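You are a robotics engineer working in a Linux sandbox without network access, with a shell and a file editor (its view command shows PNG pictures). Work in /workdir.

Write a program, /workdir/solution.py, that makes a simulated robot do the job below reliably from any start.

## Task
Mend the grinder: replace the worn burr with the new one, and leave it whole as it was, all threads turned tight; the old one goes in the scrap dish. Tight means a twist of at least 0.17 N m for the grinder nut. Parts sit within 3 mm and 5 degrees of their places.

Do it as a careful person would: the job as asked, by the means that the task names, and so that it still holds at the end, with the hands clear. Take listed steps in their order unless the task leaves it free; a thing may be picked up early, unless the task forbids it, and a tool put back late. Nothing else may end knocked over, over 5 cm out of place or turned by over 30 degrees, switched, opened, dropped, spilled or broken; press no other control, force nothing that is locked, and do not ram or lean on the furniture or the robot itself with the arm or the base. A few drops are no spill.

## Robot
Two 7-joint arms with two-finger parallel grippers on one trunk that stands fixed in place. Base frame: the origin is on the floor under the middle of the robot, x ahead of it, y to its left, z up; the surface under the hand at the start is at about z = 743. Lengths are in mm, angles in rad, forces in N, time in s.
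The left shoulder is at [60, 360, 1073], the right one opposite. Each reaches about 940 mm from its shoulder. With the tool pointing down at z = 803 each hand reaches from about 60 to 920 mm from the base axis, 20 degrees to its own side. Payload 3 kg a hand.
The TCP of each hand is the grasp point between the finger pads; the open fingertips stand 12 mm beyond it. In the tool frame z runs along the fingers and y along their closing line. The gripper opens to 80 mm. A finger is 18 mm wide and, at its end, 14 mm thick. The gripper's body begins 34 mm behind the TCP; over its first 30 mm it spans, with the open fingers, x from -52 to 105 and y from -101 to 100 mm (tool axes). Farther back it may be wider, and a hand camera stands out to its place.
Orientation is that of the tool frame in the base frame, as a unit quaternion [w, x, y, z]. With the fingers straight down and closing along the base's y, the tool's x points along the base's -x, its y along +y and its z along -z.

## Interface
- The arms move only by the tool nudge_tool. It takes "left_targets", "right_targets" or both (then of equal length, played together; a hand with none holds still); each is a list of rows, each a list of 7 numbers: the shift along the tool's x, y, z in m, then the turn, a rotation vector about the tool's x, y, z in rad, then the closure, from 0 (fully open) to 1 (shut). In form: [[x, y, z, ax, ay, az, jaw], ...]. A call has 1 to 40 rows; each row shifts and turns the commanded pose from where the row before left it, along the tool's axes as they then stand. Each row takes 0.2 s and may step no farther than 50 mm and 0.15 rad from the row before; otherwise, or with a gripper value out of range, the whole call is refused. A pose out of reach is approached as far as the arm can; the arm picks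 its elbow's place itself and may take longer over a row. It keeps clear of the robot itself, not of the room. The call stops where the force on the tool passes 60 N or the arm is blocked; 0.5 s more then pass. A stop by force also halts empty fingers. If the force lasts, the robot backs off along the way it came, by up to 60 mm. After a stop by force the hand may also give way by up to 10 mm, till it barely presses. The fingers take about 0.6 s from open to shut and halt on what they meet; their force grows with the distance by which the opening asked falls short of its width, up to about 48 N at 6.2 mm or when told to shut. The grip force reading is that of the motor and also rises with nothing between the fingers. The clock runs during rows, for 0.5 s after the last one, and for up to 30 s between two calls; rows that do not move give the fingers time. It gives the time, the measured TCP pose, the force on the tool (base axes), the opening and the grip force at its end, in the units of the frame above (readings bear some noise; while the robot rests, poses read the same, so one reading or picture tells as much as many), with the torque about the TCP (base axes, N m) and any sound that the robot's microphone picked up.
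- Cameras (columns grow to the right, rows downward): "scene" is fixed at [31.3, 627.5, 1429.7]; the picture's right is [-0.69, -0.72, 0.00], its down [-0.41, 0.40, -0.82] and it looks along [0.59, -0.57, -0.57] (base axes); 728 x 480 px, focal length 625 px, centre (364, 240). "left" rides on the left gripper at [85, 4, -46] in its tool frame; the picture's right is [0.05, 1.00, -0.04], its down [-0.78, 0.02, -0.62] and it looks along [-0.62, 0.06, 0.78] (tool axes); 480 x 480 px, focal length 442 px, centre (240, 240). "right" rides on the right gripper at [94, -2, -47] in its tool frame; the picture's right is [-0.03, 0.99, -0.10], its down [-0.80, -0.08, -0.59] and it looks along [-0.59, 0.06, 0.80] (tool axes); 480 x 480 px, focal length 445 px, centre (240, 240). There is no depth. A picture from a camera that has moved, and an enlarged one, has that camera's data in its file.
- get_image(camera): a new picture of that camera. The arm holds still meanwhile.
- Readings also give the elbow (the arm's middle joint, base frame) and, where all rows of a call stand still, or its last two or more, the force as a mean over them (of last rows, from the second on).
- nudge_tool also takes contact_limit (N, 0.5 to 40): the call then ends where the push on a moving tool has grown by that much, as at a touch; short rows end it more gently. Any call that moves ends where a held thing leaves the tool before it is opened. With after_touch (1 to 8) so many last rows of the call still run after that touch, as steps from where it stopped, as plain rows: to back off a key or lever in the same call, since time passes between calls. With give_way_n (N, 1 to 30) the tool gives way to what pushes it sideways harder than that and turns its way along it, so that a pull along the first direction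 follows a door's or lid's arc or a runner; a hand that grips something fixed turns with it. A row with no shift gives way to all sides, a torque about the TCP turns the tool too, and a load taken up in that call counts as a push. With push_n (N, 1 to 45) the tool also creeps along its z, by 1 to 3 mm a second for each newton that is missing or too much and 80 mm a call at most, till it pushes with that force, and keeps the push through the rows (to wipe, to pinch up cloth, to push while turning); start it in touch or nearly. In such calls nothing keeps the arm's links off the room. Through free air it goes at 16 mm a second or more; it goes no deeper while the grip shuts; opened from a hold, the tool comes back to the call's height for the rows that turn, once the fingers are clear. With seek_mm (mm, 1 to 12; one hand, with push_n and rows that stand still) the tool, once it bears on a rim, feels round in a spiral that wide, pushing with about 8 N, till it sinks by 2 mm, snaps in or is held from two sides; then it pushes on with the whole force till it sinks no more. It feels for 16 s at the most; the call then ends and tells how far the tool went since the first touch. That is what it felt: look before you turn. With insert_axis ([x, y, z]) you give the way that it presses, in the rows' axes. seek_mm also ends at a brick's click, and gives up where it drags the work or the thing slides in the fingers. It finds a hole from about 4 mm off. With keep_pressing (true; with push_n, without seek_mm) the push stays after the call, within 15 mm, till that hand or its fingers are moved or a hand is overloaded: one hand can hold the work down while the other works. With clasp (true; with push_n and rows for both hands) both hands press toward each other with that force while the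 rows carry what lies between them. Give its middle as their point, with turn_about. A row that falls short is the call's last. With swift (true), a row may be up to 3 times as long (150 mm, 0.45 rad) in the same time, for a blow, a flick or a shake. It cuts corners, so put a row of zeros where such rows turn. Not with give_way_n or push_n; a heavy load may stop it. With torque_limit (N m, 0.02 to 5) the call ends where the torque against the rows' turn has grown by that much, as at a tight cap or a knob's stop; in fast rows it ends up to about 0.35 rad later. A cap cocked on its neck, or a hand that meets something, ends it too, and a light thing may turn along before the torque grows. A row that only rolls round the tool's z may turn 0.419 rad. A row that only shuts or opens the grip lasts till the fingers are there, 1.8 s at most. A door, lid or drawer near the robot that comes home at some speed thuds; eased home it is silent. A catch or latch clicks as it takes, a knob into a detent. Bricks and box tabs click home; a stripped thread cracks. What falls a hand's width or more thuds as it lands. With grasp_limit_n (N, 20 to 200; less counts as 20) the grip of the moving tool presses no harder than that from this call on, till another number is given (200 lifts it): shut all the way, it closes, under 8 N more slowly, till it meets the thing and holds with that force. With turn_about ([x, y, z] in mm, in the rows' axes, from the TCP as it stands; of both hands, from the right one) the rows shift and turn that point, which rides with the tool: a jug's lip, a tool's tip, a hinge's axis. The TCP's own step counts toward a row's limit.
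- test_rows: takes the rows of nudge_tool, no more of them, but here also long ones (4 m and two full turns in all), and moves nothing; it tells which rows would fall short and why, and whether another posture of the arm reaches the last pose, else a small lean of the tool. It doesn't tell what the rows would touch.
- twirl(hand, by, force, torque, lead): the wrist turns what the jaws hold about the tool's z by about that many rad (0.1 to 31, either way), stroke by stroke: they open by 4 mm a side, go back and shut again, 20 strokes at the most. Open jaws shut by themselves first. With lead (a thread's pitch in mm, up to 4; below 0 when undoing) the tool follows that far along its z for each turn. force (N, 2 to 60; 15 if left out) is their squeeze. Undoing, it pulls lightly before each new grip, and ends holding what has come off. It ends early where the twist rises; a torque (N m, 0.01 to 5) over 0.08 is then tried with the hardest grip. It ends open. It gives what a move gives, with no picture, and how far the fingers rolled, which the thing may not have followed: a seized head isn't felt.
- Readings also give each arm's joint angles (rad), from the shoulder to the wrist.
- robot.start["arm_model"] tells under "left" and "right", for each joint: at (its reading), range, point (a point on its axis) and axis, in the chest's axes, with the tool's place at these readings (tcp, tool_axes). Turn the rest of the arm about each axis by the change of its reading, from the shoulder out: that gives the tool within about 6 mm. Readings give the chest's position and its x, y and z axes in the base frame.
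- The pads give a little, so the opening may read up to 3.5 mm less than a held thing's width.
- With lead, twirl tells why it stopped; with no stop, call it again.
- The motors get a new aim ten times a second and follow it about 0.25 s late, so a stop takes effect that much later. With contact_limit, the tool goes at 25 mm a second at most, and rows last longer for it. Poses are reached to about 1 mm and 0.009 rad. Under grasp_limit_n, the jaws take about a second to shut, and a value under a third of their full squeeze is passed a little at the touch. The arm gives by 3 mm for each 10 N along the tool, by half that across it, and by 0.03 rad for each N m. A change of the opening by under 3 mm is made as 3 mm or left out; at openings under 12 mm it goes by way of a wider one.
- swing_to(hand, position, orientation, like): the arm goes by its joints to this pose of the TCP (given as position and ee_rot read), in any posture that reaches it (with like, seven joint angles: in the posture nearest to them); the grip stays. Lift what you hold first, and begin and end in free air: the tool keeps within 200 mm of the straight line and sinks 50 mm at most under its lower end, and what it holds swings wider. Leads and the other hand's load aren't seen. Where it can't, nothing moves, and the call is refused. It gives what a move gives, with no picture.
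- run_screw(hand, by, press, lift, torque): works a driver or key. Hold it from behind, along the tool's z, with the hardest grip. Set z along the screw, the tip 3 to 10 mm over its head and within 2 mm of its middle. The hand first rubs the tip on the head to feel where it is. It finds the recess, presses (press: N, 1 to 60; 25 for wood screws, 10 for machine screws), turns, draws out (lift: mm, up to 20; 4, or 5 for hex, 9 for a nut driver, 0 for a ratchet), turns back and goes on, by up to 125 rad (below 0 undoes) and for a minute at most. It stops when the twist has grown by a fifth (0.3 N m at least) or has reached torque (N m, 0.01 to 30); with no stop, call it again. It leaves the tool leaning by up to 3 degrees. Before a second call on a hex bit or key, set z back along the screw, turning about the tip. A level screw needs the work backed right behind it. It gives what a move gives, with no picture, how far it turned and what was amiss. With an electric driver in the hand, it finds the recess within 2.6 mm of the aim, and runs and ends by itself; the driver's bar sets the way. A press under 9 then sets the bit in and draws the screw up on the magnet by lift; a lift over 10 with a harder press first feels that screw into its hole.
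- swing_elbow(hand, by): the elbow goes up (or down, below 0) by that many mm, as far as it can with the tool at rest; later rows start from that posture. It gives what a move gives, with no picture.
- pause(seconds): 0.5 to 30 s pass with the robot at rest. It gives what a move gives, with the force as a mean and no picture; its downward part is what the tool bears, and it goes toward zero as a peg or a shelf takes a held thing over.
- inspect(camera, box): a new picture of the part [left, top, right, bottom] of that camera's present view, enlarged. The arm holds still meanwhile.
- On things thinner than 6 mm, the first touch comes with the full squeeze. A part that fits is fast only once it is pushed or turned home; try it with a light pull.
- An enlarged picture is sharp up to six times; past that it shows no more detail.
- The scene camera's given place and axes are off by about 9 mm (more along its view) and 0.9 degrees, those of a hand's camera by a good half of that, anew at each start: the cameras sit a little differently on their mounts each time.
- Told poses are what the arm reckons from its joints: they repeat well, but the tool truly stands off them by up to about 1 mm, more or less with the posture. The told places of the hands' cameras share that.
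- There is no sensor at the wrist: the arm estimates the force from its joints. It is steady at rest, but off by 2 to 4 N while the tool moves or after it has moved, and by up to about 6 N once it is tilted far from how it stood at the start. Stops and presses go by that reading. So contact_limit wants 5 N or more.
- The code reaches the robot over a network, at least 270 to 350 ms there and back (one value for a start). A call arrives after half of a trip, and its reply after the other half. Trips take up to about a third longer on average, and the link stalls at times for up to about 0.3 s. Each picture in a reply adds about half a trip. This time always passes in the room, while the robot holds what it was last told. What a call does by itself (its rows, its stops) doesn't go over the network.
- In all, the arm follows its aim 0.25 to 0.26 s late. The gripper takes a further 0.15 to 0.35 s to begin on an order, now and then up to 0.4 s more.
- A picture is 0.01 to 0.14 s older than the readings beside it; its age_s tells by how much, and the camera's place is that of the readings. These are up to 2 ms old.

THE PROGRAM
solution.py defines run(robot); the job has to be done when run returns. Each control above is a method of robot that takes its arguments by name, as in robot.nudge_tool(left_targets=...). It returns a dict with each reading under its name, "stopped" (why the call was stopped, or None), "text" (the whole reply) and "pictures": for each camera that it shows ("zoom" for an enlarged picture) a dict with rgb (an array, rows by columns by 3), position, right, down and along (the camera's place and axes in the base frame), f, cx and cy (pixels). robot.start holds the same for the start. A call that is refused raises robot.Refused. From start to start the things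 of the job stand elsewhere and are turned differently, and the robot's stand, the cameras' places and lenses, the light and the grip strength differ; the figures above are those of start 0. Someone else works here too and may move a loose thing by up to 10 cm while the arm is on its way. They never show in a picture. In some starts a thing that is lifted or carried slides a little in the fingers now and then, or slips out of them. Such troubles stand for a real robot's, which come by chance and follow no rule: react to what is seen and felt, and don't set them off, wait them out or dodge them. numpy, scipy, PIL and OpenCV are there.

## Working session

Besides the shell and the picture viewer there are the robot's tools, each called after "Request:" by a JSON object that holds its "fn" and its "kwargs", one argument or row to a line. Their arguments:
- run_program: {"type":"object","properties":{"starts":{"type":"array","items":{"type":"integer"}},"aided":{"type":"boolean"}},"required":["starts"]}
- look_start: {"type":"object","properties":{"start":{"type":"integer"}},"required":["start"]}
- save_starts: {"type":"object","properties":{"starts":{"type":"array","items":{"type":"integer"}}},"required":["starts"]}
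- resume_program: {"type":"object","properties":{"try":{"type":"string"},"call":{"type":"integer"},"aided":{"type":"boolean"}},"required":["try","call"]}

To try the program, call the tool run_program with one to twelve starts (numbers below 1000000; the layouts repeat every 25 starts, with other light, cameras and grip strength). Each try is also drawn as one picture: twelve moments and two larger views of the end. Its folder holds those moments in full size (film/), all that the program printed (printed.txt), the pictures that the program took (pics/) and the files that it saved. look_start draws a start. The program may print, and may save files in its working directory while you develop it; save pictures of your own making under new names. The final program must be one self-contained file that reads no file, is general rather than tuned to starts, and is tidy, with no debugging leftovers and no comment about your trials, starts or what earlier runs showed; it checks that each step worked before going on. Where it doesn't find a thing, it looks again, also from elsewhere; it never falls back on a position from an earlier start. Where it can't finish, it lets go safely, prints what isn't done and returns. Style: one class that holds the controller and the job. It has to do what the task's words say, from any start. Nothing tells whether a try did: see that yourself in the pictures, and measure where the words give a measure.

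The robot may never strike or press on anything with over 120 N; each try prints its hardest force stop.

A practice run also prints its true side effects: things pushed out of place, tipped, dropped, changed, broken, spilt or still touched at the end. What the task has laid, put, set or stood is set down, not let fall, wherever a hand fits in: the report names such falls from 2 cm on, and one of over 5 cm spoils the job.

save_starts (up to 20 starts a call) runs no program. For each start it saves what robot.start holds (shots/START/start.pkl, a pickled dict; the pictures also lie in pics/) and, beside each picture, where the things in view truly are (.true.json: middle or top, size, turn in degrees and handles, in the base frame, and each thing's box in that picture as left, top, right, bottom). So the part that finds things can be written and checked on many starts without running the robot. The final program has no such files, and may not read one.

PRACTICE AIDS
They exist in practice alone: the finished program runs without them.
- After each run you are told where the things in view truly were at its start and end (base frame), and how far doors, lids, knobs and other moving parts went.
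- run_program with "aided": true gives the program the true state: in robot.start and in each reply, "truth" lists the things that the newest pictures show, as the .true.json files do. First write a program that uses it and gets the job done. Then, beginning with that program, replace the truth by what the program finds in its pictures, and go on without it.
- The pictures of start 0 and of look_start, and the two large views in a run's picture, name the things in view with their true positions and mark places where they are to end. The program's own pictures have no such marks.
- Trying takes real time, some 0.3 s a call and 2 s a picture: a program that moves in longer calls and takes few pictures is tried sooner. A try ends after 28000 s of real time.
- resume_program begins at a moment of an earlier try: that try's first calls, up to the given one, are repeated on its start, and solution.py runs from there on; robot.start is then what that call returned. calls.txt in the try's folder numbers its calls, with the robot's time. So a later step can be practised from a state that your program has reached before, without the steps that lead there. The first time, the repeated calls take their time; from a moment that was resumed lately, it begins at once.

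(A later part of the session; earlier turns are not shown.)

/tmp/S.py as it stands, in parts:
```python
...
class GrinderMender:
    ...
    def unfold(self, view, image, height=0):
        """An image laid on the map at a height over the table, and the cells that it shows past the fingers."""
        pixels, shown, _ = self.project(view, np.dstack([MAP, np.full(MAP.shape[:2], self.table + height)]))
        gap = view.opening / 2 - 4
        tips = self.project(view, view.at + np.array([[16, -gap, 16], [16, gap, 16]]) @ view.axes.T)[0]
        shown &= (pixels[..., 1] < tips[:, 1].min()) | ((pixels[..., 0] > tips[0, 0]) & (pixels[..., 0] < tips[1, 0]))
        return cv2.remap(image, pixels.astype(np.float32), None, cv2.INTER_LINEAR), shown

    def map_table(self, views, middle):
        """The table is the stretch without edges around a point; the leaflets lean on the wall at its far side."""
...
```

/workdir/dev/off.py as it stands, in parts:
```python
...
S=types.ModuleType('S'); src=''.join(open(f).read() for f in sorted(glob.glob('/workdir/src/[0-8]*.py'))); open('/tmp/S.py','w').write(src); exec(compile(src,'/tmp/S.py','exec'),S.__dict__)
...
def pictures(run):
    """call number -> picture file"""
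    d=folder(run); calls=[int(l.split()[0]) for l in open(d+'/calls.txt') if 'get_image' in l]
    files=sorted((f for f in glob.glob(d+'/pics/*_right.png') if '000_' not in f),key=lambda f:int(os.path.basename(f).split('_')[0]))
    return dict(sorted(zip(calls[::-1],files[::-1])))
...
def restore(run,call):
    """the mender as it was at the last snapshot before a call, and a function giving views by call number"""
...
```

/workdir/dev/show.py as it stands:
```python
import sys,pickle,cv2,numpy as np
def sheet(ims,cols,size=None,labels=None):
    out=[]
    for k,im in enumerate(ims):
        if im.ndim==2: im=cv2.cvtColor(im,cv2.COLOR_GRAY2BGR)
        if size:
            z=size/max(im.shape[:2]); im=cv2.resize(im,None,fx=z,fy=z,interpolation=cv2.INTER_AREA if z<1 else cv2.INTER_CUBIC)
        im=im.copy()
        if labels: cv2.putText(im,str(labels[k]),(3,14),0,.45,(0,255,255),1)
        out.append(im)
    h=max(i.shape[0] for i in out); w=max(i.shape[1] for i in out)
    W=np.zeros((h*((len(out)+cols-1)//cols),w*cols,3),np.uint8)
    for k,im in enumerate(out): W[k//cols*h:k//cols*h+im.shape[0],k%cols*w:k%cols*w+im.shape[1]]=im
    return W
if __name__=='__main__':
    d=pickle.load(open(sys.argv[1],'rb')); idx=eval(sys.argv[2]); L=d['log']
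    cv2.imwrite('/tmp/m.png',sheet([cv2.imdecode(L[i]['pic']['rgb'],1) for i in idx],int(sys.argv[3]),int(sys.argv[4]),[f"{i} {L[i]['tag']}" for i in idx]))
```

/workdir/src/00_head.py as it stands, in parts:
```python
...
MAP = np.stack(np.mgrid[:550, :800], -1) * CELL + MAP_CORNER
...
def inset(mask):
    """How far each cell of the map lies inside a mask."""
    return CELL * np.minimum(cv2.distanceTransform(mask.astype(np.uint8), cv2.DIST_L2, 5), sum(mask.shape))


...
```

```bash
cd /workdir && cat src/60_handling.py src/70_nut.py
```

```text
    # ---------------------------------------------------------------- handling parts

    def carried(self, hand_pose):
        """Where the held part would be with the hand at a pose."""
        axes = tool_axes(*hand_pose[3:])
        return self.part(self.held.kind, hand_pose[:3] + axes @ self.held.base, axes @ self.held.axis)

    def check_hold(self):
        if 'left the tool' in (self.state['stopped'] or '') or self.state['right_opening'] < 0.6 * self.held.width:
            name, self.held = self.held.name, None
            self.lost[name] = self.measured('right')[0]
            raise LookupError(f'the {name} slipped out of the fingers')

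    def width(self, kind):
        return 2 * SHAPES[kind].radius * self.scale

    @staticmethod
    def rest_cost(name, lean):
        """How bad it is to let a part go at a lean: upright is best, and on its side is half way there."""
        lean = np.arccos(np.cos(lean)) / DEG
        rests = {0: 0, 90: 5, 180: 0 if name == 'worn burr' else 10}
        nearest = min(rests, key=lambda rest: abs(rest - lean))
        return rests[nearest] + (abs(lean - nearest) / 13) ** 2

    def grasps(self, name, dips):
        """Poses in which the fingers fit round a part, each with a cost."""
        part = self.things[name]
        near, far = (self.heights(margin, [name]) for margin in (4, 14))
        on_end = abs(part.axis[2]) > np.cos(15 * DEG)
        slack = {'burr': 12, 'nut': 4}.get(part.kind, 8) if on_end else 8
        for level, extra in [(GRASP[part.kind], 0)] + [(80, 1)] * (part.kind == 'barrel'):
            point = part.base + part.axis * self.scale * (level if part.axis[2] > -0.5 else part.shape.height - level)
            for dip in dips:
                headings = self.headings(point, dip)
                if not on_end:
                    along = np.arctan2(part.axis[1], part.axis[0]) + np.pi * np.arange(-1, 4)
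                    headings = along[(along > headings[0]) & (along < headings[-1])]
                for heading in headings:
                    grasp = pose(point, heading, dip)
                    way_in = [hand_points(backed(grasp, back), self.width(part.kind) + 12) for back in (0, 7, 15, 40, 75)]
                    lift = max(0, 2.5 - self.clearance(np.concatenate(way_in), near))
                    palm = way_in[0][2 * len(FINGER):] + UP * lift
                    if lift <= slack and self.distance_to(part, palm).min() > 1.5:
                        grasp[2] += lift
                        crowded = self.clearance(palm, far) < 3
                        yield self.strain(grasp) + 0.25 * lift + crowded + extra, grasp

    def pick(self, name, dips, cost):
        """Take hold of a part in the best way that fits; after misses, in others too. Tells whether there was one."""
        options = sorted(((own + cost(grasp) + max(0, self.misses - 1) * self.dice.random(), grasp)
                          for own, grasp in self.grasps(name, dips)), key=RATING)
        self.opening['right'] = min(self.width(self.things[name].kind) + 12, FULL_OPENING)
        for _, grasp in options[:20]:
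            if self.travel(backed(grasp), then=[grasp]):
                self.close_on(name, grasp)
                self.hold(name)
                return True
        return False

    def drift(self, name):
        """Look at a part that the hand is on its way to. Gives how far it is from where it was thought to be."""
        part = self.things[name]
        before = self.middle(part)
        if self.on_shaft(part):
            self.check_stack()
        elif not self.spot(self.look(), [part], 16):
            raise LookupError(f'the {name} is not where it was')
        if np.linalg.norm(self.middle(part) - before) > 6:
            raise LookupError(f'the {name} has shifted')
        return self.middle(part) - before

    def close_on(self, name, grasp):
        """From just before a grasp: go in with an eye on the part, and shut the fingers."""
        part = self.things[name]
        grasp = shifted(grasp, self.drift(name))
        self.go(backed(grasp, 22 + part.shape.radius), speed=60)
        if not self.on_shaft(part):
            grasp = shifted(grasp, self.drift(name))
        if self.creep(grasp) > 2 and self.creep(grasp) > 3:
            raise LookupError(f'the hand met something on its way to the {name}')
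        if not 0.7 * self.width(part.kind) < self.grip(0) < self.width(part.kind) + 4:
            raise LookupError(f'the fingers missed the {name}')

    def hold(self, name):
        """From now on the part rides with the hand, centred between the fingers."""
        part, (at, axes) = self.things.pop(name), self.measured('right')
        base, axis = (part.base - at) @ axes, part.axis @ axes
        self.held = SimpleNamespace(name=name, kind=part.kind, width=self.state['right_opening'],
                                    base=base * (1, 0, 1), axis=unit(axis * (1, 0, 1)))

    def let_go(self, part):
        """Open the fingers, note where the part should have come to rest, and draw back."""
        name, self.held = self.held.name, None
        self.things[name] = part
        self.grip(self.width(part.kind) + 12)
        self.go(backed(self.here()), speed=70)

    def over_shaft(self, height, heading, dip):
        """The pose that has the middle of the held part's underside on the shaft's axis, at a height."""
        return pose(self.things['foot'].base + UP * height - tool_axes(heading, dip) @ self.held.base, heading, dip)

    def shaft_top(self):
        return SHAPES['foot'].height * self.scale

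    def lift_off(self):
        """Draw the held part straight up, till it is well clear of the shaft."""
        start = self.here()
        rise = self.table + self.shaft_top() + 28 - self.skin(self.carried(start))[:, 2].min()
        self.go(shifted(start, UP * max(rise, 0)), speed=60)

    def free_spots(self):
        """Places on the bare table where a part is in nobody's way, each with a cost."""
        foot = self.things['foot'].base
        edge, room = inset(self.top), inset(self.heights(2) <= self.ground + 4)
        offsets = MAP - foot[:2]
        lane = self.side_heading()
        behind, beside = offsets @ -compass(lane)[:2], np.abs(offsets @ compass(lane + 90 * DEG)[:2])
        tall = self.held.kind == 'barrel'
        in_lane = (behind > 0) & (behind < (400 if tall else 230)) & (beside < (170 if tall else 150))
        reach = self.from_shoulder('right', MAP)[1]
        cost = (np.linalg.norm(MAP - self.here()[:2], axis=2) / 150 + np.maximum(0, 140 - edge) / 30
                + np.maximum(0, 115 - room) / 30 + np.maximum(0, np.abs(reach - 560) - 120) / 25 + 8 * in_lane
                + 4 * (behind < 40) + 4 * (np.linalg.norm(offsets, axis=2) < 180))
        cost[(edge < 55) | (room < 55)] = np.inf
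        cost, places = cost[::15, ::15].ravel(), MAP[::15, ::15].reshape(-1, 2)
        return [(cost[i], np.array([*places[i], self.table])) for i in np.argsort(cost)[:10] if np.isfinite(cost[i])]

    def releases(self, spots):
        """Poses from which the held part can be set down on one of the spots, each with a cost."""
        near, far = self.heights(4), self.heights(14)
        start, name = self.here(), self.held.name
        leans = {dip: np.arccos(np.clip(self.carried(pose(UP, 0, dip)).axis[2], -1, 1)) for dip in [start[4], *ALL_DIPS]}
        for dip in sorted(leans, key=lambda dip: self.rest_cost(name, leans[dip]))[:8]:
            for spot_cost, spot in spots:
                for heading in self.headings(spot, dip, 20):
                    release = pose(spot, heading, dip)
                    part = self.carried(release)
                    release[:3] += self.resting(part.kind, spot, part.axis).base - part.base
                    points = hand_points(release, self.width(part.kind) + 12)
                    way_out = np.r_[points, points + backed(release)[:3] - release[:3]]
                    drop = max(0, 2 - self.clearance(way_out, near))
                    if drop < 10:
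                        release[2] += drop
                        awkward = part.axis @ compass(self.from_shoulder('right', spot)[0] + 45 * DEG) > 0.6
                        yield (spot_cost + self.rest_cost(name, leans[dip]) + self.strain(release) + 0.4 * drop
                               + 2 * (self.clearance(way_out + UP * drop, far) < 1) + 4 * awkward
                               + abs(heading - start[3]) / 4), release

    def set_down(self, spots):
        """Carry the held part to the best of the spots and lower it till it rests there."""
        for _, release in sorted(self.releases(spots), key=RATING)[:20]:
            if self.travel(shifted(release, UP * 28), then=[release, backed(release)]):
                if self.creep(shifted(release, -UP * 2), limit=7) > 6:
                    self.creep(shifted(release, -UP * 2), limit=7)
                part = self.carried(self.here())
                axis = unit(part.axis * (UP if abs(part.axis[2]) > 0.7 else 1 - UP))
                return self.let_go(self.resting(part.kind, self.middle(part), axis))
        raise LookupError(f'there is no room to set the {self.held.name} down')

    def hover(self, heading):
        """Bring the held part over the shaft, upright. Gives the dip at which the hand can go down from there."""
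        dip = self.here()[4]
        low_dip = min(dip, SHAFT_DIPS[self.held.kind][-1])
        seat = self.over_shaft(SEAT[self.held.kind] * self.scale, heading, low_dip)
        if not self.travel(self.over_shaft(self.shaft_top() + 28, heading, dip), then=[seat]):
            raise LookupError('the shaft is out of reach')
        if dip > 80 * DEG:
            self.check_stack()
        return low_dip

    def slide_on(self):
        """Lower the held part down the shaft into its place, feeling round where it catches."""
        kind, foot = self.held.kind, self.things['foot']
        heading = self.from_shoulder('right', foot.base)[0] + np.pi if kind == 'head' else self.side_heading()
        dip, seat = self.hover(heading), SEAT[kind] * self.scale
        threaded = self.over_shaft(self.shaft_top() - 25, heading, self.here()[4])
        if not self.feel_down(threaded, 1.8 if kind == 'head' else 5):
            raise LookupError(f'the {self.held.name} does not go onto the shaft')
        if kind != 'head':
            self.creep(self.over_shaft(seat + 40, heading, dip), limit=12)
        part = self.carried(self.here())
        sag = part.base[2] - self.skin(part)[:, 2].min()
        self.feel_down(self.over_shaft(seat + sag - 2.5, heading, dip), 1.8)
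        self.let_go(self.part(kind, foot.base + UP * seat))

    def feel_down(self, goal, spread):
        """Lower the hand; where its load catches, lift it a little and try beside. Tells whether it got down."""
        if self.creep(goal, limit=8) < 6:
            return True
        for offset in [0 * UP, *spread * compass(goal[3] + np.array([0, 180, 90, 270]) * DEG), 0 * UP]:
            above, aim = shifted(self.here(), UP * 3), shifted(goal, offset)
            self.go(above, np.r_[aim[:2], above[2], aim[3:]], speed=25)
            if self.creep(aim, limit=8) < 6:
                return True
        return False

    def side_heading(self):
        """The heading in which the right hand best gets at the bottom of the shaft."""
        foot = self.things['foot'].base
        heights = self.heights(8, [name for name, part in self.things.items() if self.on_shaft(part)])

        def cost(heading):
            low = pose(foot + UP * 36, heading, SHAFT_DIPS['burr'][0])
            points = np.concatenate([hand_points(backed(low, back), FULL_OPENING) for back in (0, 40, BACK_OFF)])
            return self.strain(low) + max(0, 4 - self.clearance(points, heights))

        return min(self.headings(foot, SHAFT_DIPS['burr'][0], 5), key=cost)

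    # ---------------------------------------------------------------- the nut

    def steady(self):
        """Take the barrel's waist with the left hand and press the grinder onto the table."""
        barrel = self.things['barrel']
        waist = barrel.base + UP * GRASP['barrel'] * self.scale
        self.travel(self.view_pose(waist, 300, 60, 40))
        self.check_stack()
        heights = self.heights(8, [name for name, part in self.things.items() if self.on_shaft(part)], 'left')

        def cost(hold):
            points = np.concatenate([hand_points(backed(hold, back), FULL_OPENING) for back in (0, 30, 60, 90)])
            return self.strain(hold, 'left') + max(0, 13 - self.clearance(points, heights)) + 10 * hold[4]

        bearing = self.from_shoulder('left', waist)[0]
        holds = [pose(waist, bearing - turn * DEG, dip * DEG) for turn in range(30, 111, 8) for dip in (3, 8)]
        self.opening['left'] = FULL_OPENING
        for hold in sorted(holds, key=cost)[:6]:
            if self.travel(backed(hold, 90), 'left', then=[hold]):
                break
        else:
            raise RuntimeError('the left hand cannot reach the grinder')
        self.steadying = backed(hold, 90)
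        self.check_stack(6)
        hold[:2] = barrel.base[:2]
        self.steadying = hold
        self.go(backed(hold, 50), hand='left', speed=60)
        if self.creep(hold, hand='left') > 3 and self.creep(hold, hand='left') > 3:
            raise LookupError('the left hand met something on its way to the barrel')
        if self.grip(0, 'left') < 0.6 * self.width('barrel'):
            raise LookupError('the left hand missed the barrel')
        down = (-UP @ self.aim['left'][1]).round(3).tolist()
        self.nudge('left', [[0.] * 6 + [1.]] * 10, push_n=24, insert_axis=down, keep_pressing=True)

    def stop_steadying(self):
        """The fingers open while they still press down, so that they cannot drag the grinder along."""
        if self.steadying is not None:
            self.grip(self.state['left_opening'] + 8, 'left')
            self.aim['left'] = self.measured('left')
            self.grip(FULL_OPENING, 'left')
            self.go(shifted(backed(self.here('left'), 90), UP * 15), hand='left', speed=70)
            self.steadying = None
            self.travel(REST['left'], 'left')

    def roll(self, angle, opening, sink=0., rows=4):
        """Rows that turn the right hand about its own axis; a positive angle tightens."""
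        return [[0., 0., round(sink / rows / 1000, 4), 0., 0., round(angle / rows, 4), 1 - opening / FULL_OPENING]] * rows

    def new_grip(self, heading):
        """Rows that open the fingers, turn them to a heading, and shut them on the nut again."""
        nut, start = self.things['nut'], self.here()
        loose = self.width('nut') + 10
        return (self.roll(0, loose, rows=1) * bool(self.opening['right'] < loose - 1)
                + self.roll(start[3] - heading, loose, start[2] - nut.base[2] - GRASP['nut']) + self.roll(0, 0, rows=1))

    def work_nut(self, rows):
        if self.nudge('right', rows):
            raise LookupError(f"turning the nut was stopped: {self.state['stopped']}")
        if self.state['right_opening'] < 0.6 * self.width('nut'):
            raise LookupError('the fingers missed the nut')

    def lag(self):
        """How far the right hand is held below its aim."""
        return self.aim['right'][0][2] - self.measured('right')[0][2]

    def unscrew(self):
        """Undo the nut stroke by stroke, till it comes up with a light pull."""
        self.steady()
        nut = self.things['nut']
        first = self.steadying[3] + 2 * np.pi - STROKE / 2
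        grasp = pose(nut.base + UP * GRASP['nut'], first)
        self.opening['right'] = self.width('nut') + 12
        if not self.travel(backed(grasp), then=[grasp]):
            raise LookupError('the right hand cannot reach the nut')
        self.close_on('nut', grasp)
        self.tight, rows = False, []
        highest = self.table + self.shaft_top() - NUT_CHAMFER
        for _ in range(60):
            self.work_nut(rows + self.roll(-STROKE, 0, -LEAD) + self.roll(0, 0, -3, 1))
            if self.lag() < 1.5:
                self.work_nut(self.roll(0, 0, -4, 2))
                if self.lag() < 2:
                    nut.base = np.r_[self.measured('right')[0][:2], highest + 7]
                    return self.hold('nut')
            nut.base[2] = min(nut.base[2] + LEAD, highest)
            rows = self.new_grip(first)
        raise LookupError('the nut does not come off')

    def screw_on(self):
        """Turn the held nut onto the shaft under a light push. It is let go only once a pull shows that it has caught."""
        first = self.steadying[3] + 2 * np.pi + STROKE / 2
        tip = self.over_shaft(self.shaft_top(), first, self.hover(first))
        for offset in [0 * UP, *1.6 * compass(np.array([0, 180, 60, 240, 120, 300]) * DEG)]:
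            self.creep(shifted(tip, offset + UP * 12))
            self.creep(shifted(tip, offset - UP * 4), limit=8)
            self.work_nut(self.roll(0, 0, 2.5, 1) + self.roll(STROKE, 0, 1))
            self.work_nut(self.roll(0, 0, self.lag() - 3.5, 2))
            if self.lag() > 1.7:
                base = np.r_[self.things['foot'].base[:2], self.table + self.shaft_top() - NUT_CHAMFER]
                self.things['nut'], self.held = self.part('nut', base), None
                return self.tighten(first)
            self.creep(shifted(self.here(), UP * 6))
        raise LookupError('the nut does not catch the thread')

    def turn_down(self, first, twist):
        """Give the nut one stroke. Tells whether that was cut short because it took so much twist."""
        nut, head = self.things['nut'], self.things['head']
        self.work_nut(self.new_grip(first))
        self.nudge('right', self.roll(STROKE, 0, LEAD, 5), torque_limit=twist)
        nut.base[2] = max(head.base[2] + head.shape.height * self.scale, nut.base[2] - LEAD)
        return 'torque' in (self.state['stopped'] or '')

    def tighten(self, first):
        """Run the nut down till it resists stroke after stroke."""
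        resisted = []
        while sum(resisted[-5:]) < 4:
            if len(resisted) > 60:
                raise RuntimeError('the nut does not get tight')
            resisted.append(self.turn_down(first, TIGHT))
        self.turn_down(first, LAST_TWIST)
        self.tight = True
        self.grip(self.width('nut') + 12)
        self.go(backed(self.here()), speed=70)
```

```bash
cd /workdir && cat src/80_job.py src/99_run.py; cat dev/build.sh dev/tail.py dev/x_drop.py; ls dev runs data
```

```text
    # ---------------------------------------------------------------- the job

    def upright(self, part):
        return part.axis[2] > np.cos(6 * DEG)

    def take_off(self, name):
        """Take a part off the shaft."""
        part = self.things[name]
        if name == 'nut':
            self.unscrew()
        elif not self.pick(name, SHAFT_DIPS[part.kind], lambda grasp: 4 * grasp[4]):
            raise LookupError(f'the hand does not get at the {name}')
        self.lift_off()

    def take_up(self, name):
        """Take a loose part so that it can be set down as nearly upright as may be."""
        part = self.things[name]
        dips = ALL_DIPS[ALL_DIPS > (0 if name == 'barrel' else 30 * DEG)]

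        def cost(grasp):
            lean = np.arctan2(part.axis @ compass(grasp[3]), part.axis[2])
            return min(self.rest_cost(name, lean + dip - grasp[4]) for dip in dips)

        if not self.pick(name, ALL_DIPS, cost):
            raise LookupError(f'the hand does not get at the {name}')

    def put_aside(self):
        self.set_down(self.free_spots())
        self.stop_steadying()

    def lay_aside(self, name):
        if not self.on_shaft(self.find(name)):
            return True
        self.take_off(name)
        self.put_aside()
        return False

    def scrap(self, name):
        self.find_dish('scrap dish')
        part = self.find(name)
        dish = self.dishes['scrap dish']
        if self.scrapped and self.depth_in(dish, self.middle(part)) > 20:
            return True
        self.scrapped = False
        if self.on_shaft(part):
            self.take_off(name)
        else:
            self.take_up(name)
        self.set_down([(0, dish.middle)])
        self.scrapped = True
        return False

    def put_on(self, name):
        if name in self.things and not self.on_shaft(self.things[name]):
            self.find_stack()
        part = self.find(name)
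        if self.on_shaft(part):
            if self.seated(part) and (name != 'nut' or self.tight):
                return True
            self.take_off(name)
            self.put_aside()
            return False
        if name == 'nut' and self.upright(part):
            self.steady()
        dips = BURR_DIPS if part.kind == 'burr' else SHAFT_DIPS[part.kind]
        if not self.upright(part) or not self.pick(name, dips, lambda grasp: 4 * grasp[4]):
            self.stop_steadying()
            self.take_up(name)
            self.put_aside()
        elif name == 'nut':
            self.screw_on()
            self.stop_steadying()
        else:
            self.slide_on()
        return False

    def recover(self):
        """After a miss: put down what is held, and draw both hands back."""
        if self.held:
            if self.on_shaft(self.carried(self.here())):
                self.lift_off()
            self.set_down(self.free_spots())
        else:
            self.grip(max(self.state['right_opening'] + 12, 40))
            if self.here()[2] < self.table + 200:
                with suppress(LookupError):
                    self.creep(backed(self.here(), 45), limit=20)
        self.stop_steadying()

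    def persist(self, step, name):
        """Repeat a step till looking shows that it is done."""
        self.misses, missed = 0, False
        for _ in range(14):
            try:
                if missed:
                    self.recover()
                missed = False
                if step(name):
                    return
            except (LookupError, self.robot.Refused) as miss:
                print(f'Trying again: {miss}.')
                self.misses, missed = self.misses + 1, True
        raise RuntimeError('it did not work in several tries')

    def prepare(self, name):
        """Find everything, the spare part too, before anything is taken apart."""
        self.go(REST['left'], hand='left')
        self.get_bearings()
        self.find_dish('scrap dish')
        self.lost[name] = self.find_dish('spares dish').middle
        self.hunt(name)
        return True

    def withdraw(self):
        """Let go of whatever is held, and take both hands clear of the work."""
        for _ in range(4):
            try:
                self.recover()
                self.travel(REST['right'])
                return
            except (LookupError, self.robot.Refused) as miss:
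                print(f'While drawing back: {miss}.')

    def mend(self):
        steps = [(self.prepare, 'new burr'), (self.lay_aside, 'nut'), (self.lay_aside, 'head'),
                 (self.lay_aside, 'barrel'), (self.scrap, 'worn burr'), (self.put_on, 'new burr'),
                 (self.put_on, 'barrel'), (self.put_on, 'head'), (self.put_on, 'nut'), (self.scrap, 'worn burr')]
        try:
            while steps:
                self.persist(*steps[0])
                del steps[0]
        except RuntimeError as trouble:
            left = ', '.join(f"{step.__name__.replace('_', ' ')} the {name}" for step, name in steps)
            print(f'Giving up: {trouble}. Not done: {left}.')
        self.withdraw()


def run(robot):
    GrinderMender(robot).mend()
#!/bin/sh
cd /workdir
if [ "$1" = final ]; then cat src/[0-9]*.py > solution.py; else cat src/[0-8]*.py dev/tail.py $1 > solution.py; fi
python -m py_compile solution.py && wc -l solution.py

# ======================================================================= development hooks
import pickle, time, traceback, sys, copy
TRUE = {'foot': 'grinder foot', 'barrel': 'grinder barrel', 'head': 'grinder head', 'nut': 'grinder nut', 'worn burr': 'worn burr', 'new burr': 'burr'}
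np.set_printoptions(suppress=True, linewidth=250, precision=1, floatmode='fixed')
class Spy:
    def __init__(s, robot): s._r = robot; s.start = robot.start; s.Refused = robot.Refused; s.n = 0; s.m = None; s.T = {}; s.t = 0; s.take(robot.start)
    def take(s, r):
        s.t = r.get('time_s', s.t)
        for t in r.get('truth') or []:
            o = s.T.get(t['name']); s.T[t['name']] = t
            if s.m and o and 'centre' in t and 'leaf' not in t['name'] and (np.abs(np.subtract(o['centre'], t['centre'])).max() > 1.5 or abs(o['tilt'] - t['tilt']) > 2):
                s.m.log('    TRUE', t['name'], t['centre'], 'tilt', t['tilt'], 'yaw', t['yaw'])
    def __getattr__(s, name):
        def call(**kw):
            r = getattr(s._r, name)(**kw); s.n += 1; s.take(r); return r
        return call
class Dev(GrinderMender):
    def __init__(s, robot):
        s.f = open('log.txt', 'w'); spy = Spy(robot); super().__init__(spy); spy.m = s; s.saves = {}
    def log(s, *a): print(f'#{s.robot.n} {s.robot.t:.0f}s', *a, file=s.f, flush=True)
    def nudge(s, h, rows, **o):
        who = [f.name for f in traceback.extract_stack()[-5:-1] if f.name != 'wrap']
        try: return super().nudge(h, rows, **o)
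        finally:
            r = s.state; p = s.measured(h)[0]
            extra = [l[:150] for l in r['text'].split('\n') if not l.startswith(('left_', 'right_', 'time_s', 'chest')) and l != r['stopped'] and 'joints allow' not in l]
            s.log('      .', '>'.join(who[-2:]), h[0], len(rows), p - UP * s.table, (s.here(h)[3:] / DEG).round().astype(int), 'e', p - s.aim[h][0], 'F', np.array(r[h + '_ft_force']), 'Tz', r[h + '_ft_torque'][2], 'op', r[h + '_opening'], 'J', np.array(r[h + '_joint angles']), 'STOP ' + r['stopped'][:90] if r['stopped'] else '', *extra)
    def err(s, name):
        t = s.robot.T.get(TRUE[name]); p = s.things.get(name)
        if p is None: return f'{name}: none'
        return f"{name} {s.middle(p)} tilt {np.degrees(np.arccos(np.clip(p.axis[2],-1,1))):.0f}" + (f" err {s.middle(p) - t['centre']} truetilt {t['tilt']}" if t else '')
    def agreement(s, *a):
        r = super().agreement(*a); s.last = max(getattr(s, 'last', 0), r); return r
    def spot(s, view, parts, *a, **k):
        s.last = 0; ok = super().spot(view, parts, *a, **k)
        s.log('    spot', ok, round(s.last, 2), ' | '.join(s.err(n) for n, p in s.things.items() if any(p is q for q in (parts[0], parts[-1])))); return ok
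    def turn_down(s, *a):
        r = super().turn_down(*a); T = s.robot.T
        s.log('    twist', r, 'left', s.state['left_ft_force'][2], *[T[n]['yaw'] for n in ('grinder nut', 'grinder foot') if n in T]); return r
    def in_reach(s, path, hand='right'):
        ok = super().in_reach(path, hand)
        if not ok: s.log('    not in reach', hand, path[-1][:3], path[-1][3:] / DEG)
        return ok
    def snapshot(s):
        s.saves[s.robot.n] = copy.deepcopy({k: v for k, v in vars(s).items() if k not in ('robot', 'f', 'saves', 'state') and not callable(v)})
def hook(name):
    fn = getattr(GrinderMender, name)
    def wrap(s, *a, **k):
        label = [x for x in a if isinstance(x, str)]
        if name in ('prepare', 'lay_aside', 'scrap', 'put_on'): s.snapshot(); s.log('==', name, *label)
        try: r = fn(s, *a, **k)
        except Exception as e: s.log('  !!', name, *label, repr(e)); raise
        s.log('  ', name, *label, '->', s.err(label[0]) if name in ('find', 'confirm') else r if isinstance(r, (bool, list)) else ''); return r
    wrap.__name__ = name; setattr(Dev, name, wrap)
for _n in 'prepare lay_aside scrap put_on tighten calibrate find confirm hunt pick set_down slide_on steady unscrew screw_on recover spot_dishes find_stack'.split(): hook(_n)
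def run(robot):
    m = Dev(robot); t0 = time.time()
    try:
        if 'RESUME' in globals(): RESUME(m)
        else: m.mend()
    except Exception: m.log(traceback.format_exc()); print(traceback.format_exc()[-600:])
    finally:
        m.log('END scale', m.scale, 'table', m.table, 'eye', m.eye_at - m.mount[0], 'real', time.time() - t0); m.snapshot()
        pickle.dump(dict(saves=m.saves, start=robot.start), open('state.pkl', 'wb'))

def RESUME(m):
    f = m.robot.T['grinder foot']['centre']; key = min(FEET, key=lambda k: np.hypot(FEET[k][0] - f[0], FEET[k][1] - f[1]))
    plan = list(PLAN.get(key, [])); count = {}; nudge = m.nudge
    def dropping(h, rows, **o):
        who = [f.name for f in traceback.extract_stack()]
        if m.held and h == 'right' and 'travel' in who and len(rows) > 6:
            n = m.held.name; count[n] = count.get(n, 0) + 1
            for p in plan:
                if p[:2] == (n, count[n]):
                    k = int(p[2] * (len(rows) - 4)); jaw = 1 - (m.held.width + 7) / 80; m.log('DROP', n)
                    m.robot.nudge_tool(right_targets=rows[:k] + [r[:6] + [jaw] for r in rows[k:k + 4]])
                    for r in rows[:k + 4]:
                        at, axes = m.aim[h]; m.aim[h] = (at + 1000 * axes @ r[:3], axes @ rotation(r[3:6]))
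                    return nudge(h, [[0.] * 6 + [1.]])
        return nudge(h, rows, **o)
    m.nudge = dropping; m.mend()
FEET = {0: [401.0, 61.0], 1: [500.0, -80.0], 2: [584.0, -170.0], 3: [531.0, -129.0], 4: [585.0, -84.0], 5: [433.0, 46.0], 6: [764.0, -15.0], 7: [477.0, 57.0], 8: [435.0, -60.0], 9: [658.0, -89.0], 10: [501.0, 32.0], 11: [514.0, -139.0], 12: [513.0, 28.0], 13: [347.0, -161.0], 14: [713.0, -97.0], 15: [579.0, 74.0], 16: [714.0, -8.0], 17: [554.0, -223.0], 18: [505.0, -95.0], 19: [533.0, -114.0], 20: [587.0, -62.0], 21: [598.0, -31.0], 22: [560.0, 25.0], 23: [458.0, -43.0], 24: [534.0, -74.0]}
PLAN = {0: [('nut', 1, .4)], 1: [('head', 1, .7)], 2: [('barrel', 1, .7)], 4: [('worn burr', 1, .4)], 5: [('new burr', 1, .4)], 7: [('barrel', 2, .3)], 8: [('head', 2, .3)], 10: [('nut', 2, .5)]}
data:
a0.pkl
a13.pkl
a17.pkl
a6.pkl
r023
r025
r026
r029
reach.pkl
reach.txt
src_v1
src_v2

dev:
base.py
build.sh
cal.py
drift.py
fake.py
k1.py
keep.sh
lg.py
m1.py
maps.py
mont.py
nutz.py
off.py
p1.py
p2.py
prof.py
reach.py
show.py
slides.py
sub.py
t1.py
t2.py
t3.py
tail.py
tw.py
x_drop.py
x_seek.py
x_stick.py
x_survey.py
x_twist.py

runs:
004_start12
005_start12
006_start12
007_start12
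008_start12
009_start12
010_start12
011_start12
012_start12
013_start12
014_start12
015_start12
016_start12
017_start12
018_start12
019_start12
020_start0
020_start13
020_start17
020_start6
022_start0
023_start0
023_start13
023_start14
023_start6
024_start0
024_start13
025_start1
025_start10
025_start11
025_start12
025_start2
025_start3
025_start4
025_start5
025_start7
025_start8
025_start9
026_start12
026_start15
026_start16
026_start18
026_start19
026_start20
026_start21
026_start22
026_start23
026_start24
026_start3
026_start9
027_start12
027_start16
027_start18
027_start22
027_start3
027_start9
028_start16
028_start18
029_start0
029_start1
029_start10
029_start11
029_start14
029_start2
029_start21
029_start4
029_start5
029_start6
029_start7
029_start8
```

```bash
cd /workdir && cat dev/lg.py dev/maps.py dev/off.py dev/sub.py dev/keep.sh; ls data/r029 data/r029/*14* ; nproc; df -h /workdir | tail -1
```

```text
import sys,re
# lg.py run [from to] [-v]: log digest
a=[x for x in sys.argv[1:] if x[0]!='-']; lo,hi=(int(a[1]),int(a[2])) if len(a)>1 else (0,1e9)
for l in open(f'/workdir/runs/{a[0]}/log.txt'):
    m=re.match(r'#(\d+)',l)
    if m and not lo<=int(m[1])<=hi: continue
    if ' . ' in l and '-v' not in sys.argv and 'STOP' not in l and 'heard' not in l: continue
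    if 'spot_dishes' in l: continue
    l=re.sub(r'(?<=\d)\.0\b','',re.sub(r'\[ +','[',re.sub(r' +',' ',l.rstrip())))
    if '-j' not in sys.argv: l=re.sub(r' J \[.*?\]','',l)
    print(l.replace('stopped in ','').replace('the force on the tool changed by as much as was asked','force').replace('grinder ','').replace(' (right hand)','')[:210])
import sys,re; sys.path.insert(0,'/workdir/dev')
from off import *
ims=[]
for run in sys.argv[1:]:
    m,V=restore(run,0); ks=list(pictures(run)); vs=[V(k) for k in ks[:4]]
    m.map_table(vs,S.WORKPLACE); im=np.zeros((*S.MAP.shape[:2],3),np.uint8)
    for v in vs:
        a,sh=m.unfold(v,v.im); im[sh]=a[sh]
    f=[(a,p) for v in vs for a,p in m.glimpse(v,m.whole_grinder) if m.has_colour(v,'barrel',p[1]) and S.inset(~m.top)[S.cells(p[0].base)]<20]
    a,p=max(f,key=S.RATING); print(run[-2:].strip('/'),f'{a:.2f}',end=' | ')
    im=np.clip(im*1.4,0,255).astype(np.uint8); e=m.top&(S.inset(m.top)<9); im[e]=(0,255,255); cv2.putText(im,run[-2:],(10,60),0,2,(255,255,255),4)
    ims.append(cv2.resize(im,(320,220),interpolation=cv2.INTER_AREA))
cv2.imwrite('/tmp/m.png',sheet(ims,5))
"""offline helpers: load the sections as a module, replay logged pictures"""
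import sys,glob,pickle,types,time,cv2,numpy as np
sys.path.insert(0,'/workdir/dev')
from show import sheet
S=types.ModuleType('S'); src=''.join(open(f).read() for f in sorted(glob.glob('/workdir/src/[0-8]*.py'))); open('/tmp/S.py','w').write(src); exec(compile(src,'/tmp/S.py','exec'),S.__dict__)
np.set_printoptions(suppress=True,linewidth=200,precision=2)
NAMES={'foot':'grinder foot','barrel':'grinder barrel','head':'grinder head','nut':'grinder nut','burr':'worn burr'}
def pic(e):
    p=dict(e['pic']); p['rgb']=cv2.imdecode(p['rgb'],1)[...,::-1]; return p
def mender(d,s=None):
    st=dict(d['start'])
    if 'pictures' not in st: st['pictures']=pickle.load(open(f'/workdir/shots/{s}/start.pkl','rb'))['pictures']
    return S.GrinderMender(types.SimpleNamespace(start=st))
def view(m,e):
    p=pic(e); v=m.digest(p); v.im=np.ascontiguousarray(p['rgb'][...,::-1]); return v
def draw(m,v,parts,size=400,crop=True):
    P,n,_=m.outline(v,parts); uv,ins,_=m.project(v,P)
    if not ins.any(): return cv2.resize(v.im,(size,size))
    uv,n=uv[ins],n[ins]; g=m.nearest_edges(v,uv,n,1.5)[1]
    c=(uv.max(0)+uv.min(0))/2; z=size/(np.ptp(uv,axis=0).max()+30)
    if not crop: c=np.array([240,240]); z=size/480
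    im=cv2.warpAffine(v.im,np.array([[z,0,size/2-z*c[0]],[0,z,size/2-z*c[1]]]),(size,size),flags=cv2.INTER_CUBIC)
    for p,k in zip(uv,g): cv2.circle(im,tuple(np.round((p-c)*z+size/2).astype(int)),1,(0,255,0) if k else (0,0,255),-1)
    return im
def calibrated(s):
    d=pickle.load(open(f'/workdir/data/a{s}.pkl','rb')); L=d['log']; f=L[4]['truth']['grinder foot']
    m=mender(d,s); V=[view(m,e) for e in L]
    P=[m.part(n,np.r_[f['centre'][:2],m.table+S.SEAT[n]]) for n in ('foot','barrel','head','nut')]; W=[]
    for v in V[:11]:
        sc,e=m.sweep(v,P,S.square(40,2))
        if sc>0.5: v.error=e; W.append(v)
    m.fit(W,P,[16,14,12,10,8,6,5,4,3,3,2,2,2],shift=(15,15,10),play=(.5,.5,.3),calibrate=True)
    return m,V,L,P
import json,os
def folder(run): return run if os.path.isdir(run) else f'/workdir/runs/{run}'
def pictures(run):
    """call number -> picture file"""
    d=folder(run); calls=[int(l.split()[0]) for l in open(d+'/calls.txt') if 'get_image' in l]
    files=sorted((f for f in glob.glob(d+'/pics/*_right.png') if '000_' not in f),key=lambda f:int(os.path.basename(f).split('_')[0]))
    return dict(sorted(zip(calls[::-1],files[::-1])))
def load(f):
    p={k:np.array(v) if isinstance(v,list) else v for k,v in json.load(open(f[:-4]+'.json')).items()}; p['rgb']=cv2.imread(f)[...,::-1]; return p
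def restore(run,call):
    """the mender as it was at the last snapshot before a call, and a function giving views by call number"""
    d=pickle.load(open(folder(run)+'/state.pkl','rb')); m=S.GrinderMender(types.SimpleNamespace(start=d['start']))
    ks=[k for k in d['saves'] if k<=call]
    if ks: vars(m).update(d['saves'][max(ks)])
    P=pictures(run)
    def V(n):
        p=load(P[n]); v=m.digest(p); v.im=np.ascontiguousarray(p['rgb'][...,::-1]); return v
    return m,V
def sub(p,a,b):
    import glob
    p=glob.glob(f'/workdir/src/{p}*.py')[0] if isinstance(p,str) and p[:2].isdigit() else p
    s=open(p).read(); assert s.count(a)==1,(p,s.count(a),a); open(p,'w').write(s.replace(a,b))
def method(name,new):
    """replace a whole method of the class (with decorator) by new text"""
    import glob,re
    for p in glob.glob('/workdir/src/*.py'):
        s=open(p).read(); m=re.search(r'^(    @staticmethod\n)?    def '+name+r'\(.*?(?=^    def |^    @|^    # ---|\Z)',s,re.S|re.M)
        if m: open(p,'w').write(s[:m.start()]+(new.strip('\n')+'\n\n' if new.strip() else '')+s[m.end():]); return
    raise KeyError(name)
#!/bin/sh
# keep.sh 025 : copy a run's logs and pictures to data/
cd /workdir; for d in runs/$1_start*; do s=${d##*start}; mkdir -p data/r$1/$s; cp -r $d/pics $d/calls.txt $d/log.txt $d/state.pkl $d/printed.txt data/r$1/$s/ 2>/dev/null; done
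data/r029:
0
1
10
11
14
2
21
4
5
6
7
8

data/r029/14:
calls.txt
log.txt
pics
printed.txt
state.pkl
2
/dev/vda        252G  9.2G   72G  12% /
```

```bash
cd /workdir && for s in 0 1 2 4 5 6 8 10 11 21; do echo "== $s"; grep -E "twist" runs/029_start$s/log.txt | tail -8 | awk '{printf "%s %s(%s,%s) ", $1,$4,$7,$8}'; echo; grep -c twist runs/029_start$s/log.txt; tail -1 runs/029_start$s/log.txt; done
```

```text
== 0
#337 False(24.0,-144.0) #339 False(-56.0,-144.0) #341 False(-136.0,-144.0) #343 True(177.0,-144.0) #345 True(-180.0,-144.0) #347 True(-179.0,-145.0) #349 True(-176.0,-145.0) #351 True(162.0,-145.0) 
36
#369 788s END scale 0.977358349997934 table 742.6968712827642 eye [ 2.2 -6.3  3.1] real 1428.6243104934692
== 1
#303 False(-128.0,-54.0) #305 False(152.0,-54.0) #307 False(71.0,-54.0) #309 True(-6.0,-54.0) #311 True(-10.0,-54.0) #313 True(-29.0,-55.0) #315 True(-29.0,-54.0) #317 True(-29.0,-54.0) 
30
#335 687s END scale 0.9453696896997297 table 743.1191704030534 eye [-2.5  2.1 -1.3] real 1228.275758266449
== 2
#322 False(96.0,-107.0) #324 False(16.0,-107.0) #326 False(-64.0,-107.0) #328 True(-143.0,-107.0) #330 True(-145.0,-107.0) #332 True(-149.0,-107.0) #334 True(-154.0,-107.0) #336 True(-158.0,-107.0) 
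31
#354 801s END scale 0.9916181167286366 table 736.218874941761 eye [-1.9  0.1 -3.5] real 1454.6543807983398
== 4
#321 False(-172.0,-27.0) #323 False(107.0,-27.0) #325 False(26.0,-27.0) #327 True(4.0,-26.0) #329 True(-7.0,-26.0) #331 True(-11.0,-26.0) #333 True(-13.0,-25.0) #335 True(-14.0,-25.0) 
32
#353 784s END scale 0.9825090854406568 table 749.1707679504393 eye [-0.9  2.6  5.7] real 1453.5692715644836
== 5
#320 False(138.0,-160.0) #322 False(58.0,-160.0) #324 False(-23.0,-160.0) #326 True(-80.0,-160.0) #328 True(-80.0,-160.0) #330 True(-81.0,-160.0) #332 True(-77.0,-160.0) #334 True(-80.0,-160.0) 
34
#352 757s END scale 0.9443867022918203 table 739.0226731093283 eye [-4.7 -1.2  0.8] real 1439.1250460147858
== 6
#295 False(172.0,-74.0) #297 False(91.0,-74.0) #299 False(11.0,-74.0) #301 True(-58.0,-74.0) #303 True(-86.0,-74.0) #305 True(-87.0,-74.0) #307 True(-87.0,-74.0) #309 True(-92.0,-74.0) 
31
#327 717s END scale 0.9568032638323998 table 744.7808041864395 eye [0.9 3.9 0.5] real 1499.0969727039337
== 8
#363 False(-47.0,-119.0) #365 False(-127.0,-119.0) #367 False(153.0,-119.0) #369 True(119.0,-119.0) #371 True(118.0,-119.0) #373 True(115.0,-119.0) #375 True(113.0,-119.0) #377 True(109.0,-119.0) 
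33
#395 831s END scale 0.9868419275344771 table 746.9219502431367 eye [-7.1 -0.8  4.6] real 1509.9711709022522
== 10
#337 False(138.0,-83.0) #339 False(57.0,-83.0) #341 False(-24.0,-83.0) #343 True(-67.0,-83.0) #345 True(-70.0,-83.0) #347 True(-103.0,-82.0) #349 True(-105.0,-82.0) #351 True(-115.0,-82.0) 
35
#369 820s END scale 0.9756799400574973 table 746.1838241040701 eye [1.4 0.7 4.8] real 1521.6602776050568
== 11
#291 False(-155.0,-118.0) #293 False(124.0,-118.0) #295 False(44.0,-118.0) #297 True(-15.0,-118.0) #299 True(-25.0,-118.0) #301 True(-32.0,-118.0) #303 True(-21.0,-118.0) #305 True(-33.0,-118.0) 
31
#323 714s END scale 1.0267432647663899 table 729.8265305126055 eye [0.4 5.3 4.8] real 1382.9574780464172
== 21
#311 False(139.0,-97.0) #313 False(58.0,-97.0) #315 False(-24.0,-97.0) #317 True(-84.0,-97.0) #319 True(-97.0,-97.0) #321 True(-99.0,-97.0) #323 True(-102.0,-97.0) #325 True(-115.0,-97.0) 
26
#343 727s END scale 1.039244239306659 table 745.3239919336094 eye [ 1.9 -1.3 -0.5] real 1352.2846584320068
```

```bash
cd /workdir && ls runs/029_start5 && cat > /tmp/t.py <<'EOF'
import sys,re; sys.path.insert(0,'/workdir/dev')
from off import *
ims=[]
for run in sys.argv[1:]:
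    m,V=restore(run,0); ks=list(pictures(run)); vs=[V(k) for k in ks[:4]]
    m.map_table(vs,S.WORKPLACE); im=np.zeros((*S.MAP.shape[:2],3),np.uint8)
    rough=np.zeros(S.MAP.shape[:2],bool)
    for v in vs:
        a,sh=m.unfold(v,v.im); im[sh]=a[sh]
        g,sh=m.unfold(v,v.gaps.min(0)); rough|=sh&(g<3)
    im=np.clip(im*1.4,0,255).astype(np.uint8); e=m.top&(S.inset(m.top)<5); im[e]=(0,255,255)
    im2=im.copy(); im2[rough]=(0,0,255)
    ims+= [im,im2]
cv2.imwrite('/tmp/m.png',sheet(ims,2))
EOF
python /tmp/t.py data/r029/14 data/r026/22
```

```text
calls.txt
film
film.png
log.txt
pics
printed.txt
solution.py
state.pkl
```

View /tmp/m.png

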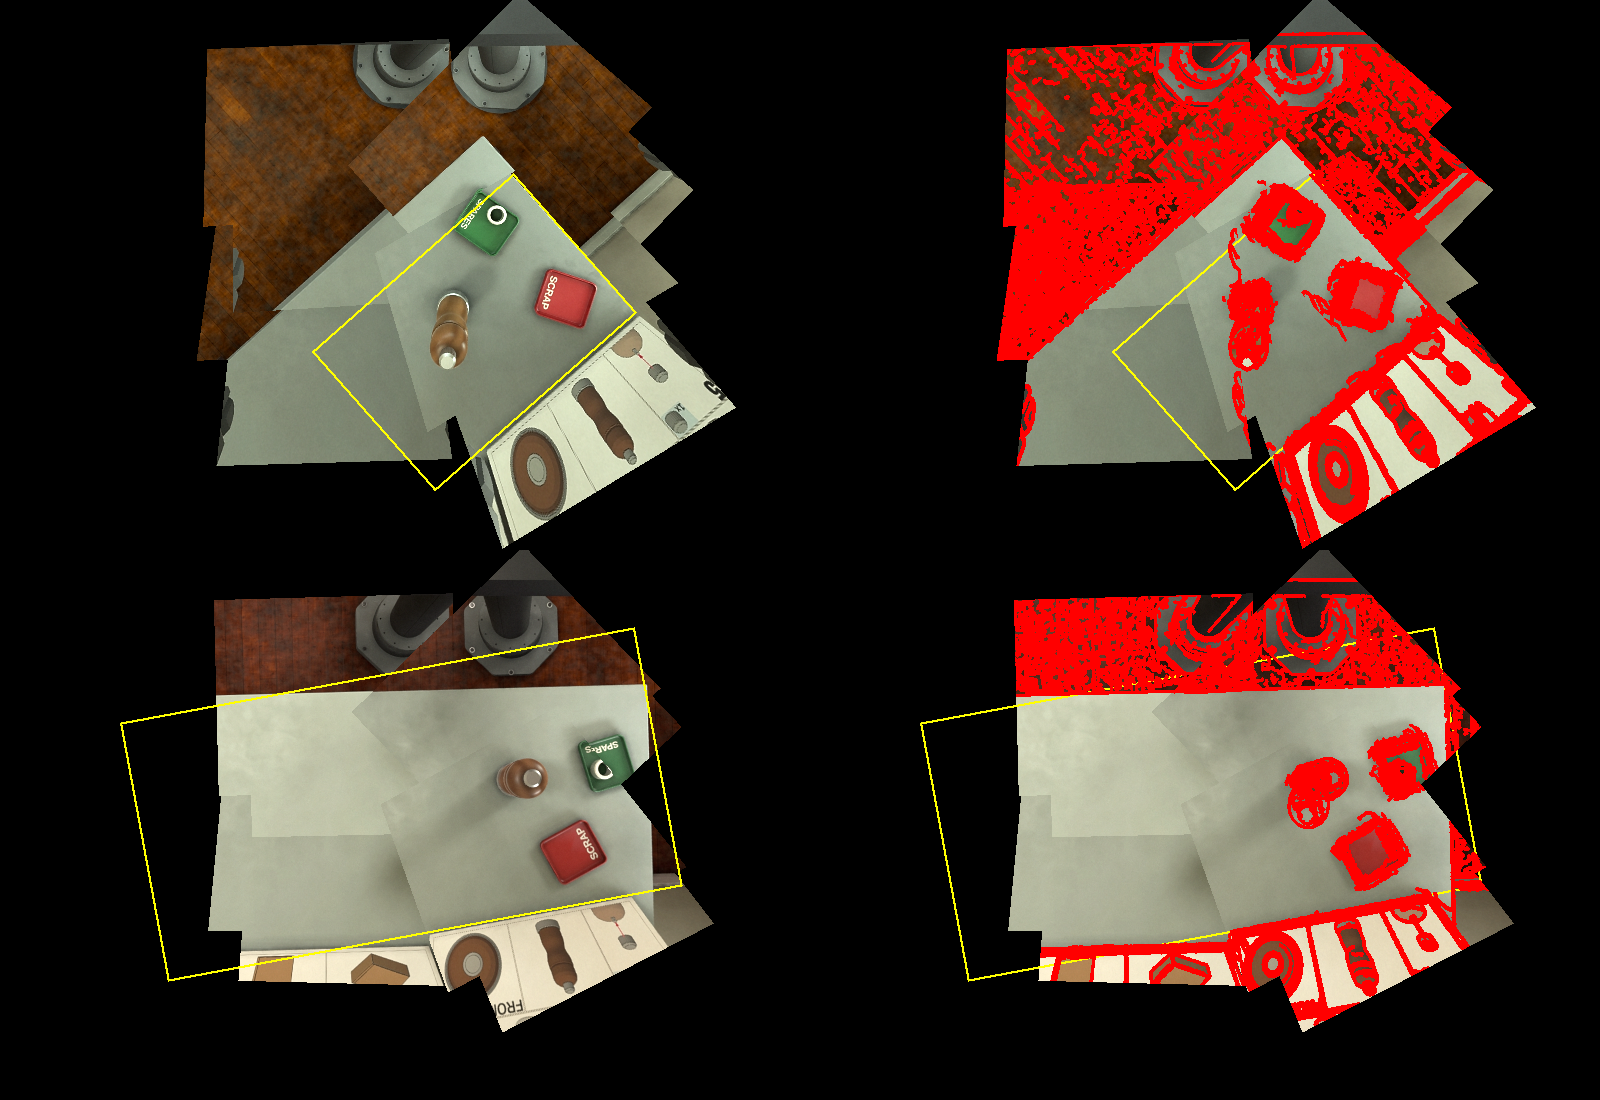

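```bash
cd /workdir && cat > /tmp/t2.py <<'EOF'
import sys,re; sys.path.insert(0,'/workdir/dev')
from off import *
ims=[]
for run in sorted(glob.glob('data/r029/*')+glob.glob('data/r026/*')):
    P=pictures(run); ks=list(P); im=cv2.imread(P[ks[0]]); cv2.putText(im,run[-5:],(10,60),0,2,(0,255,255),4); ims.append(cv2.resize(im,(240,240),interpolation=cv2.INTER_AREA))
cv2.imwrite('/tmp/m.png',sheet(ims,6))
EOF
python /tmp/t2.py
```

```text
(no output)
```

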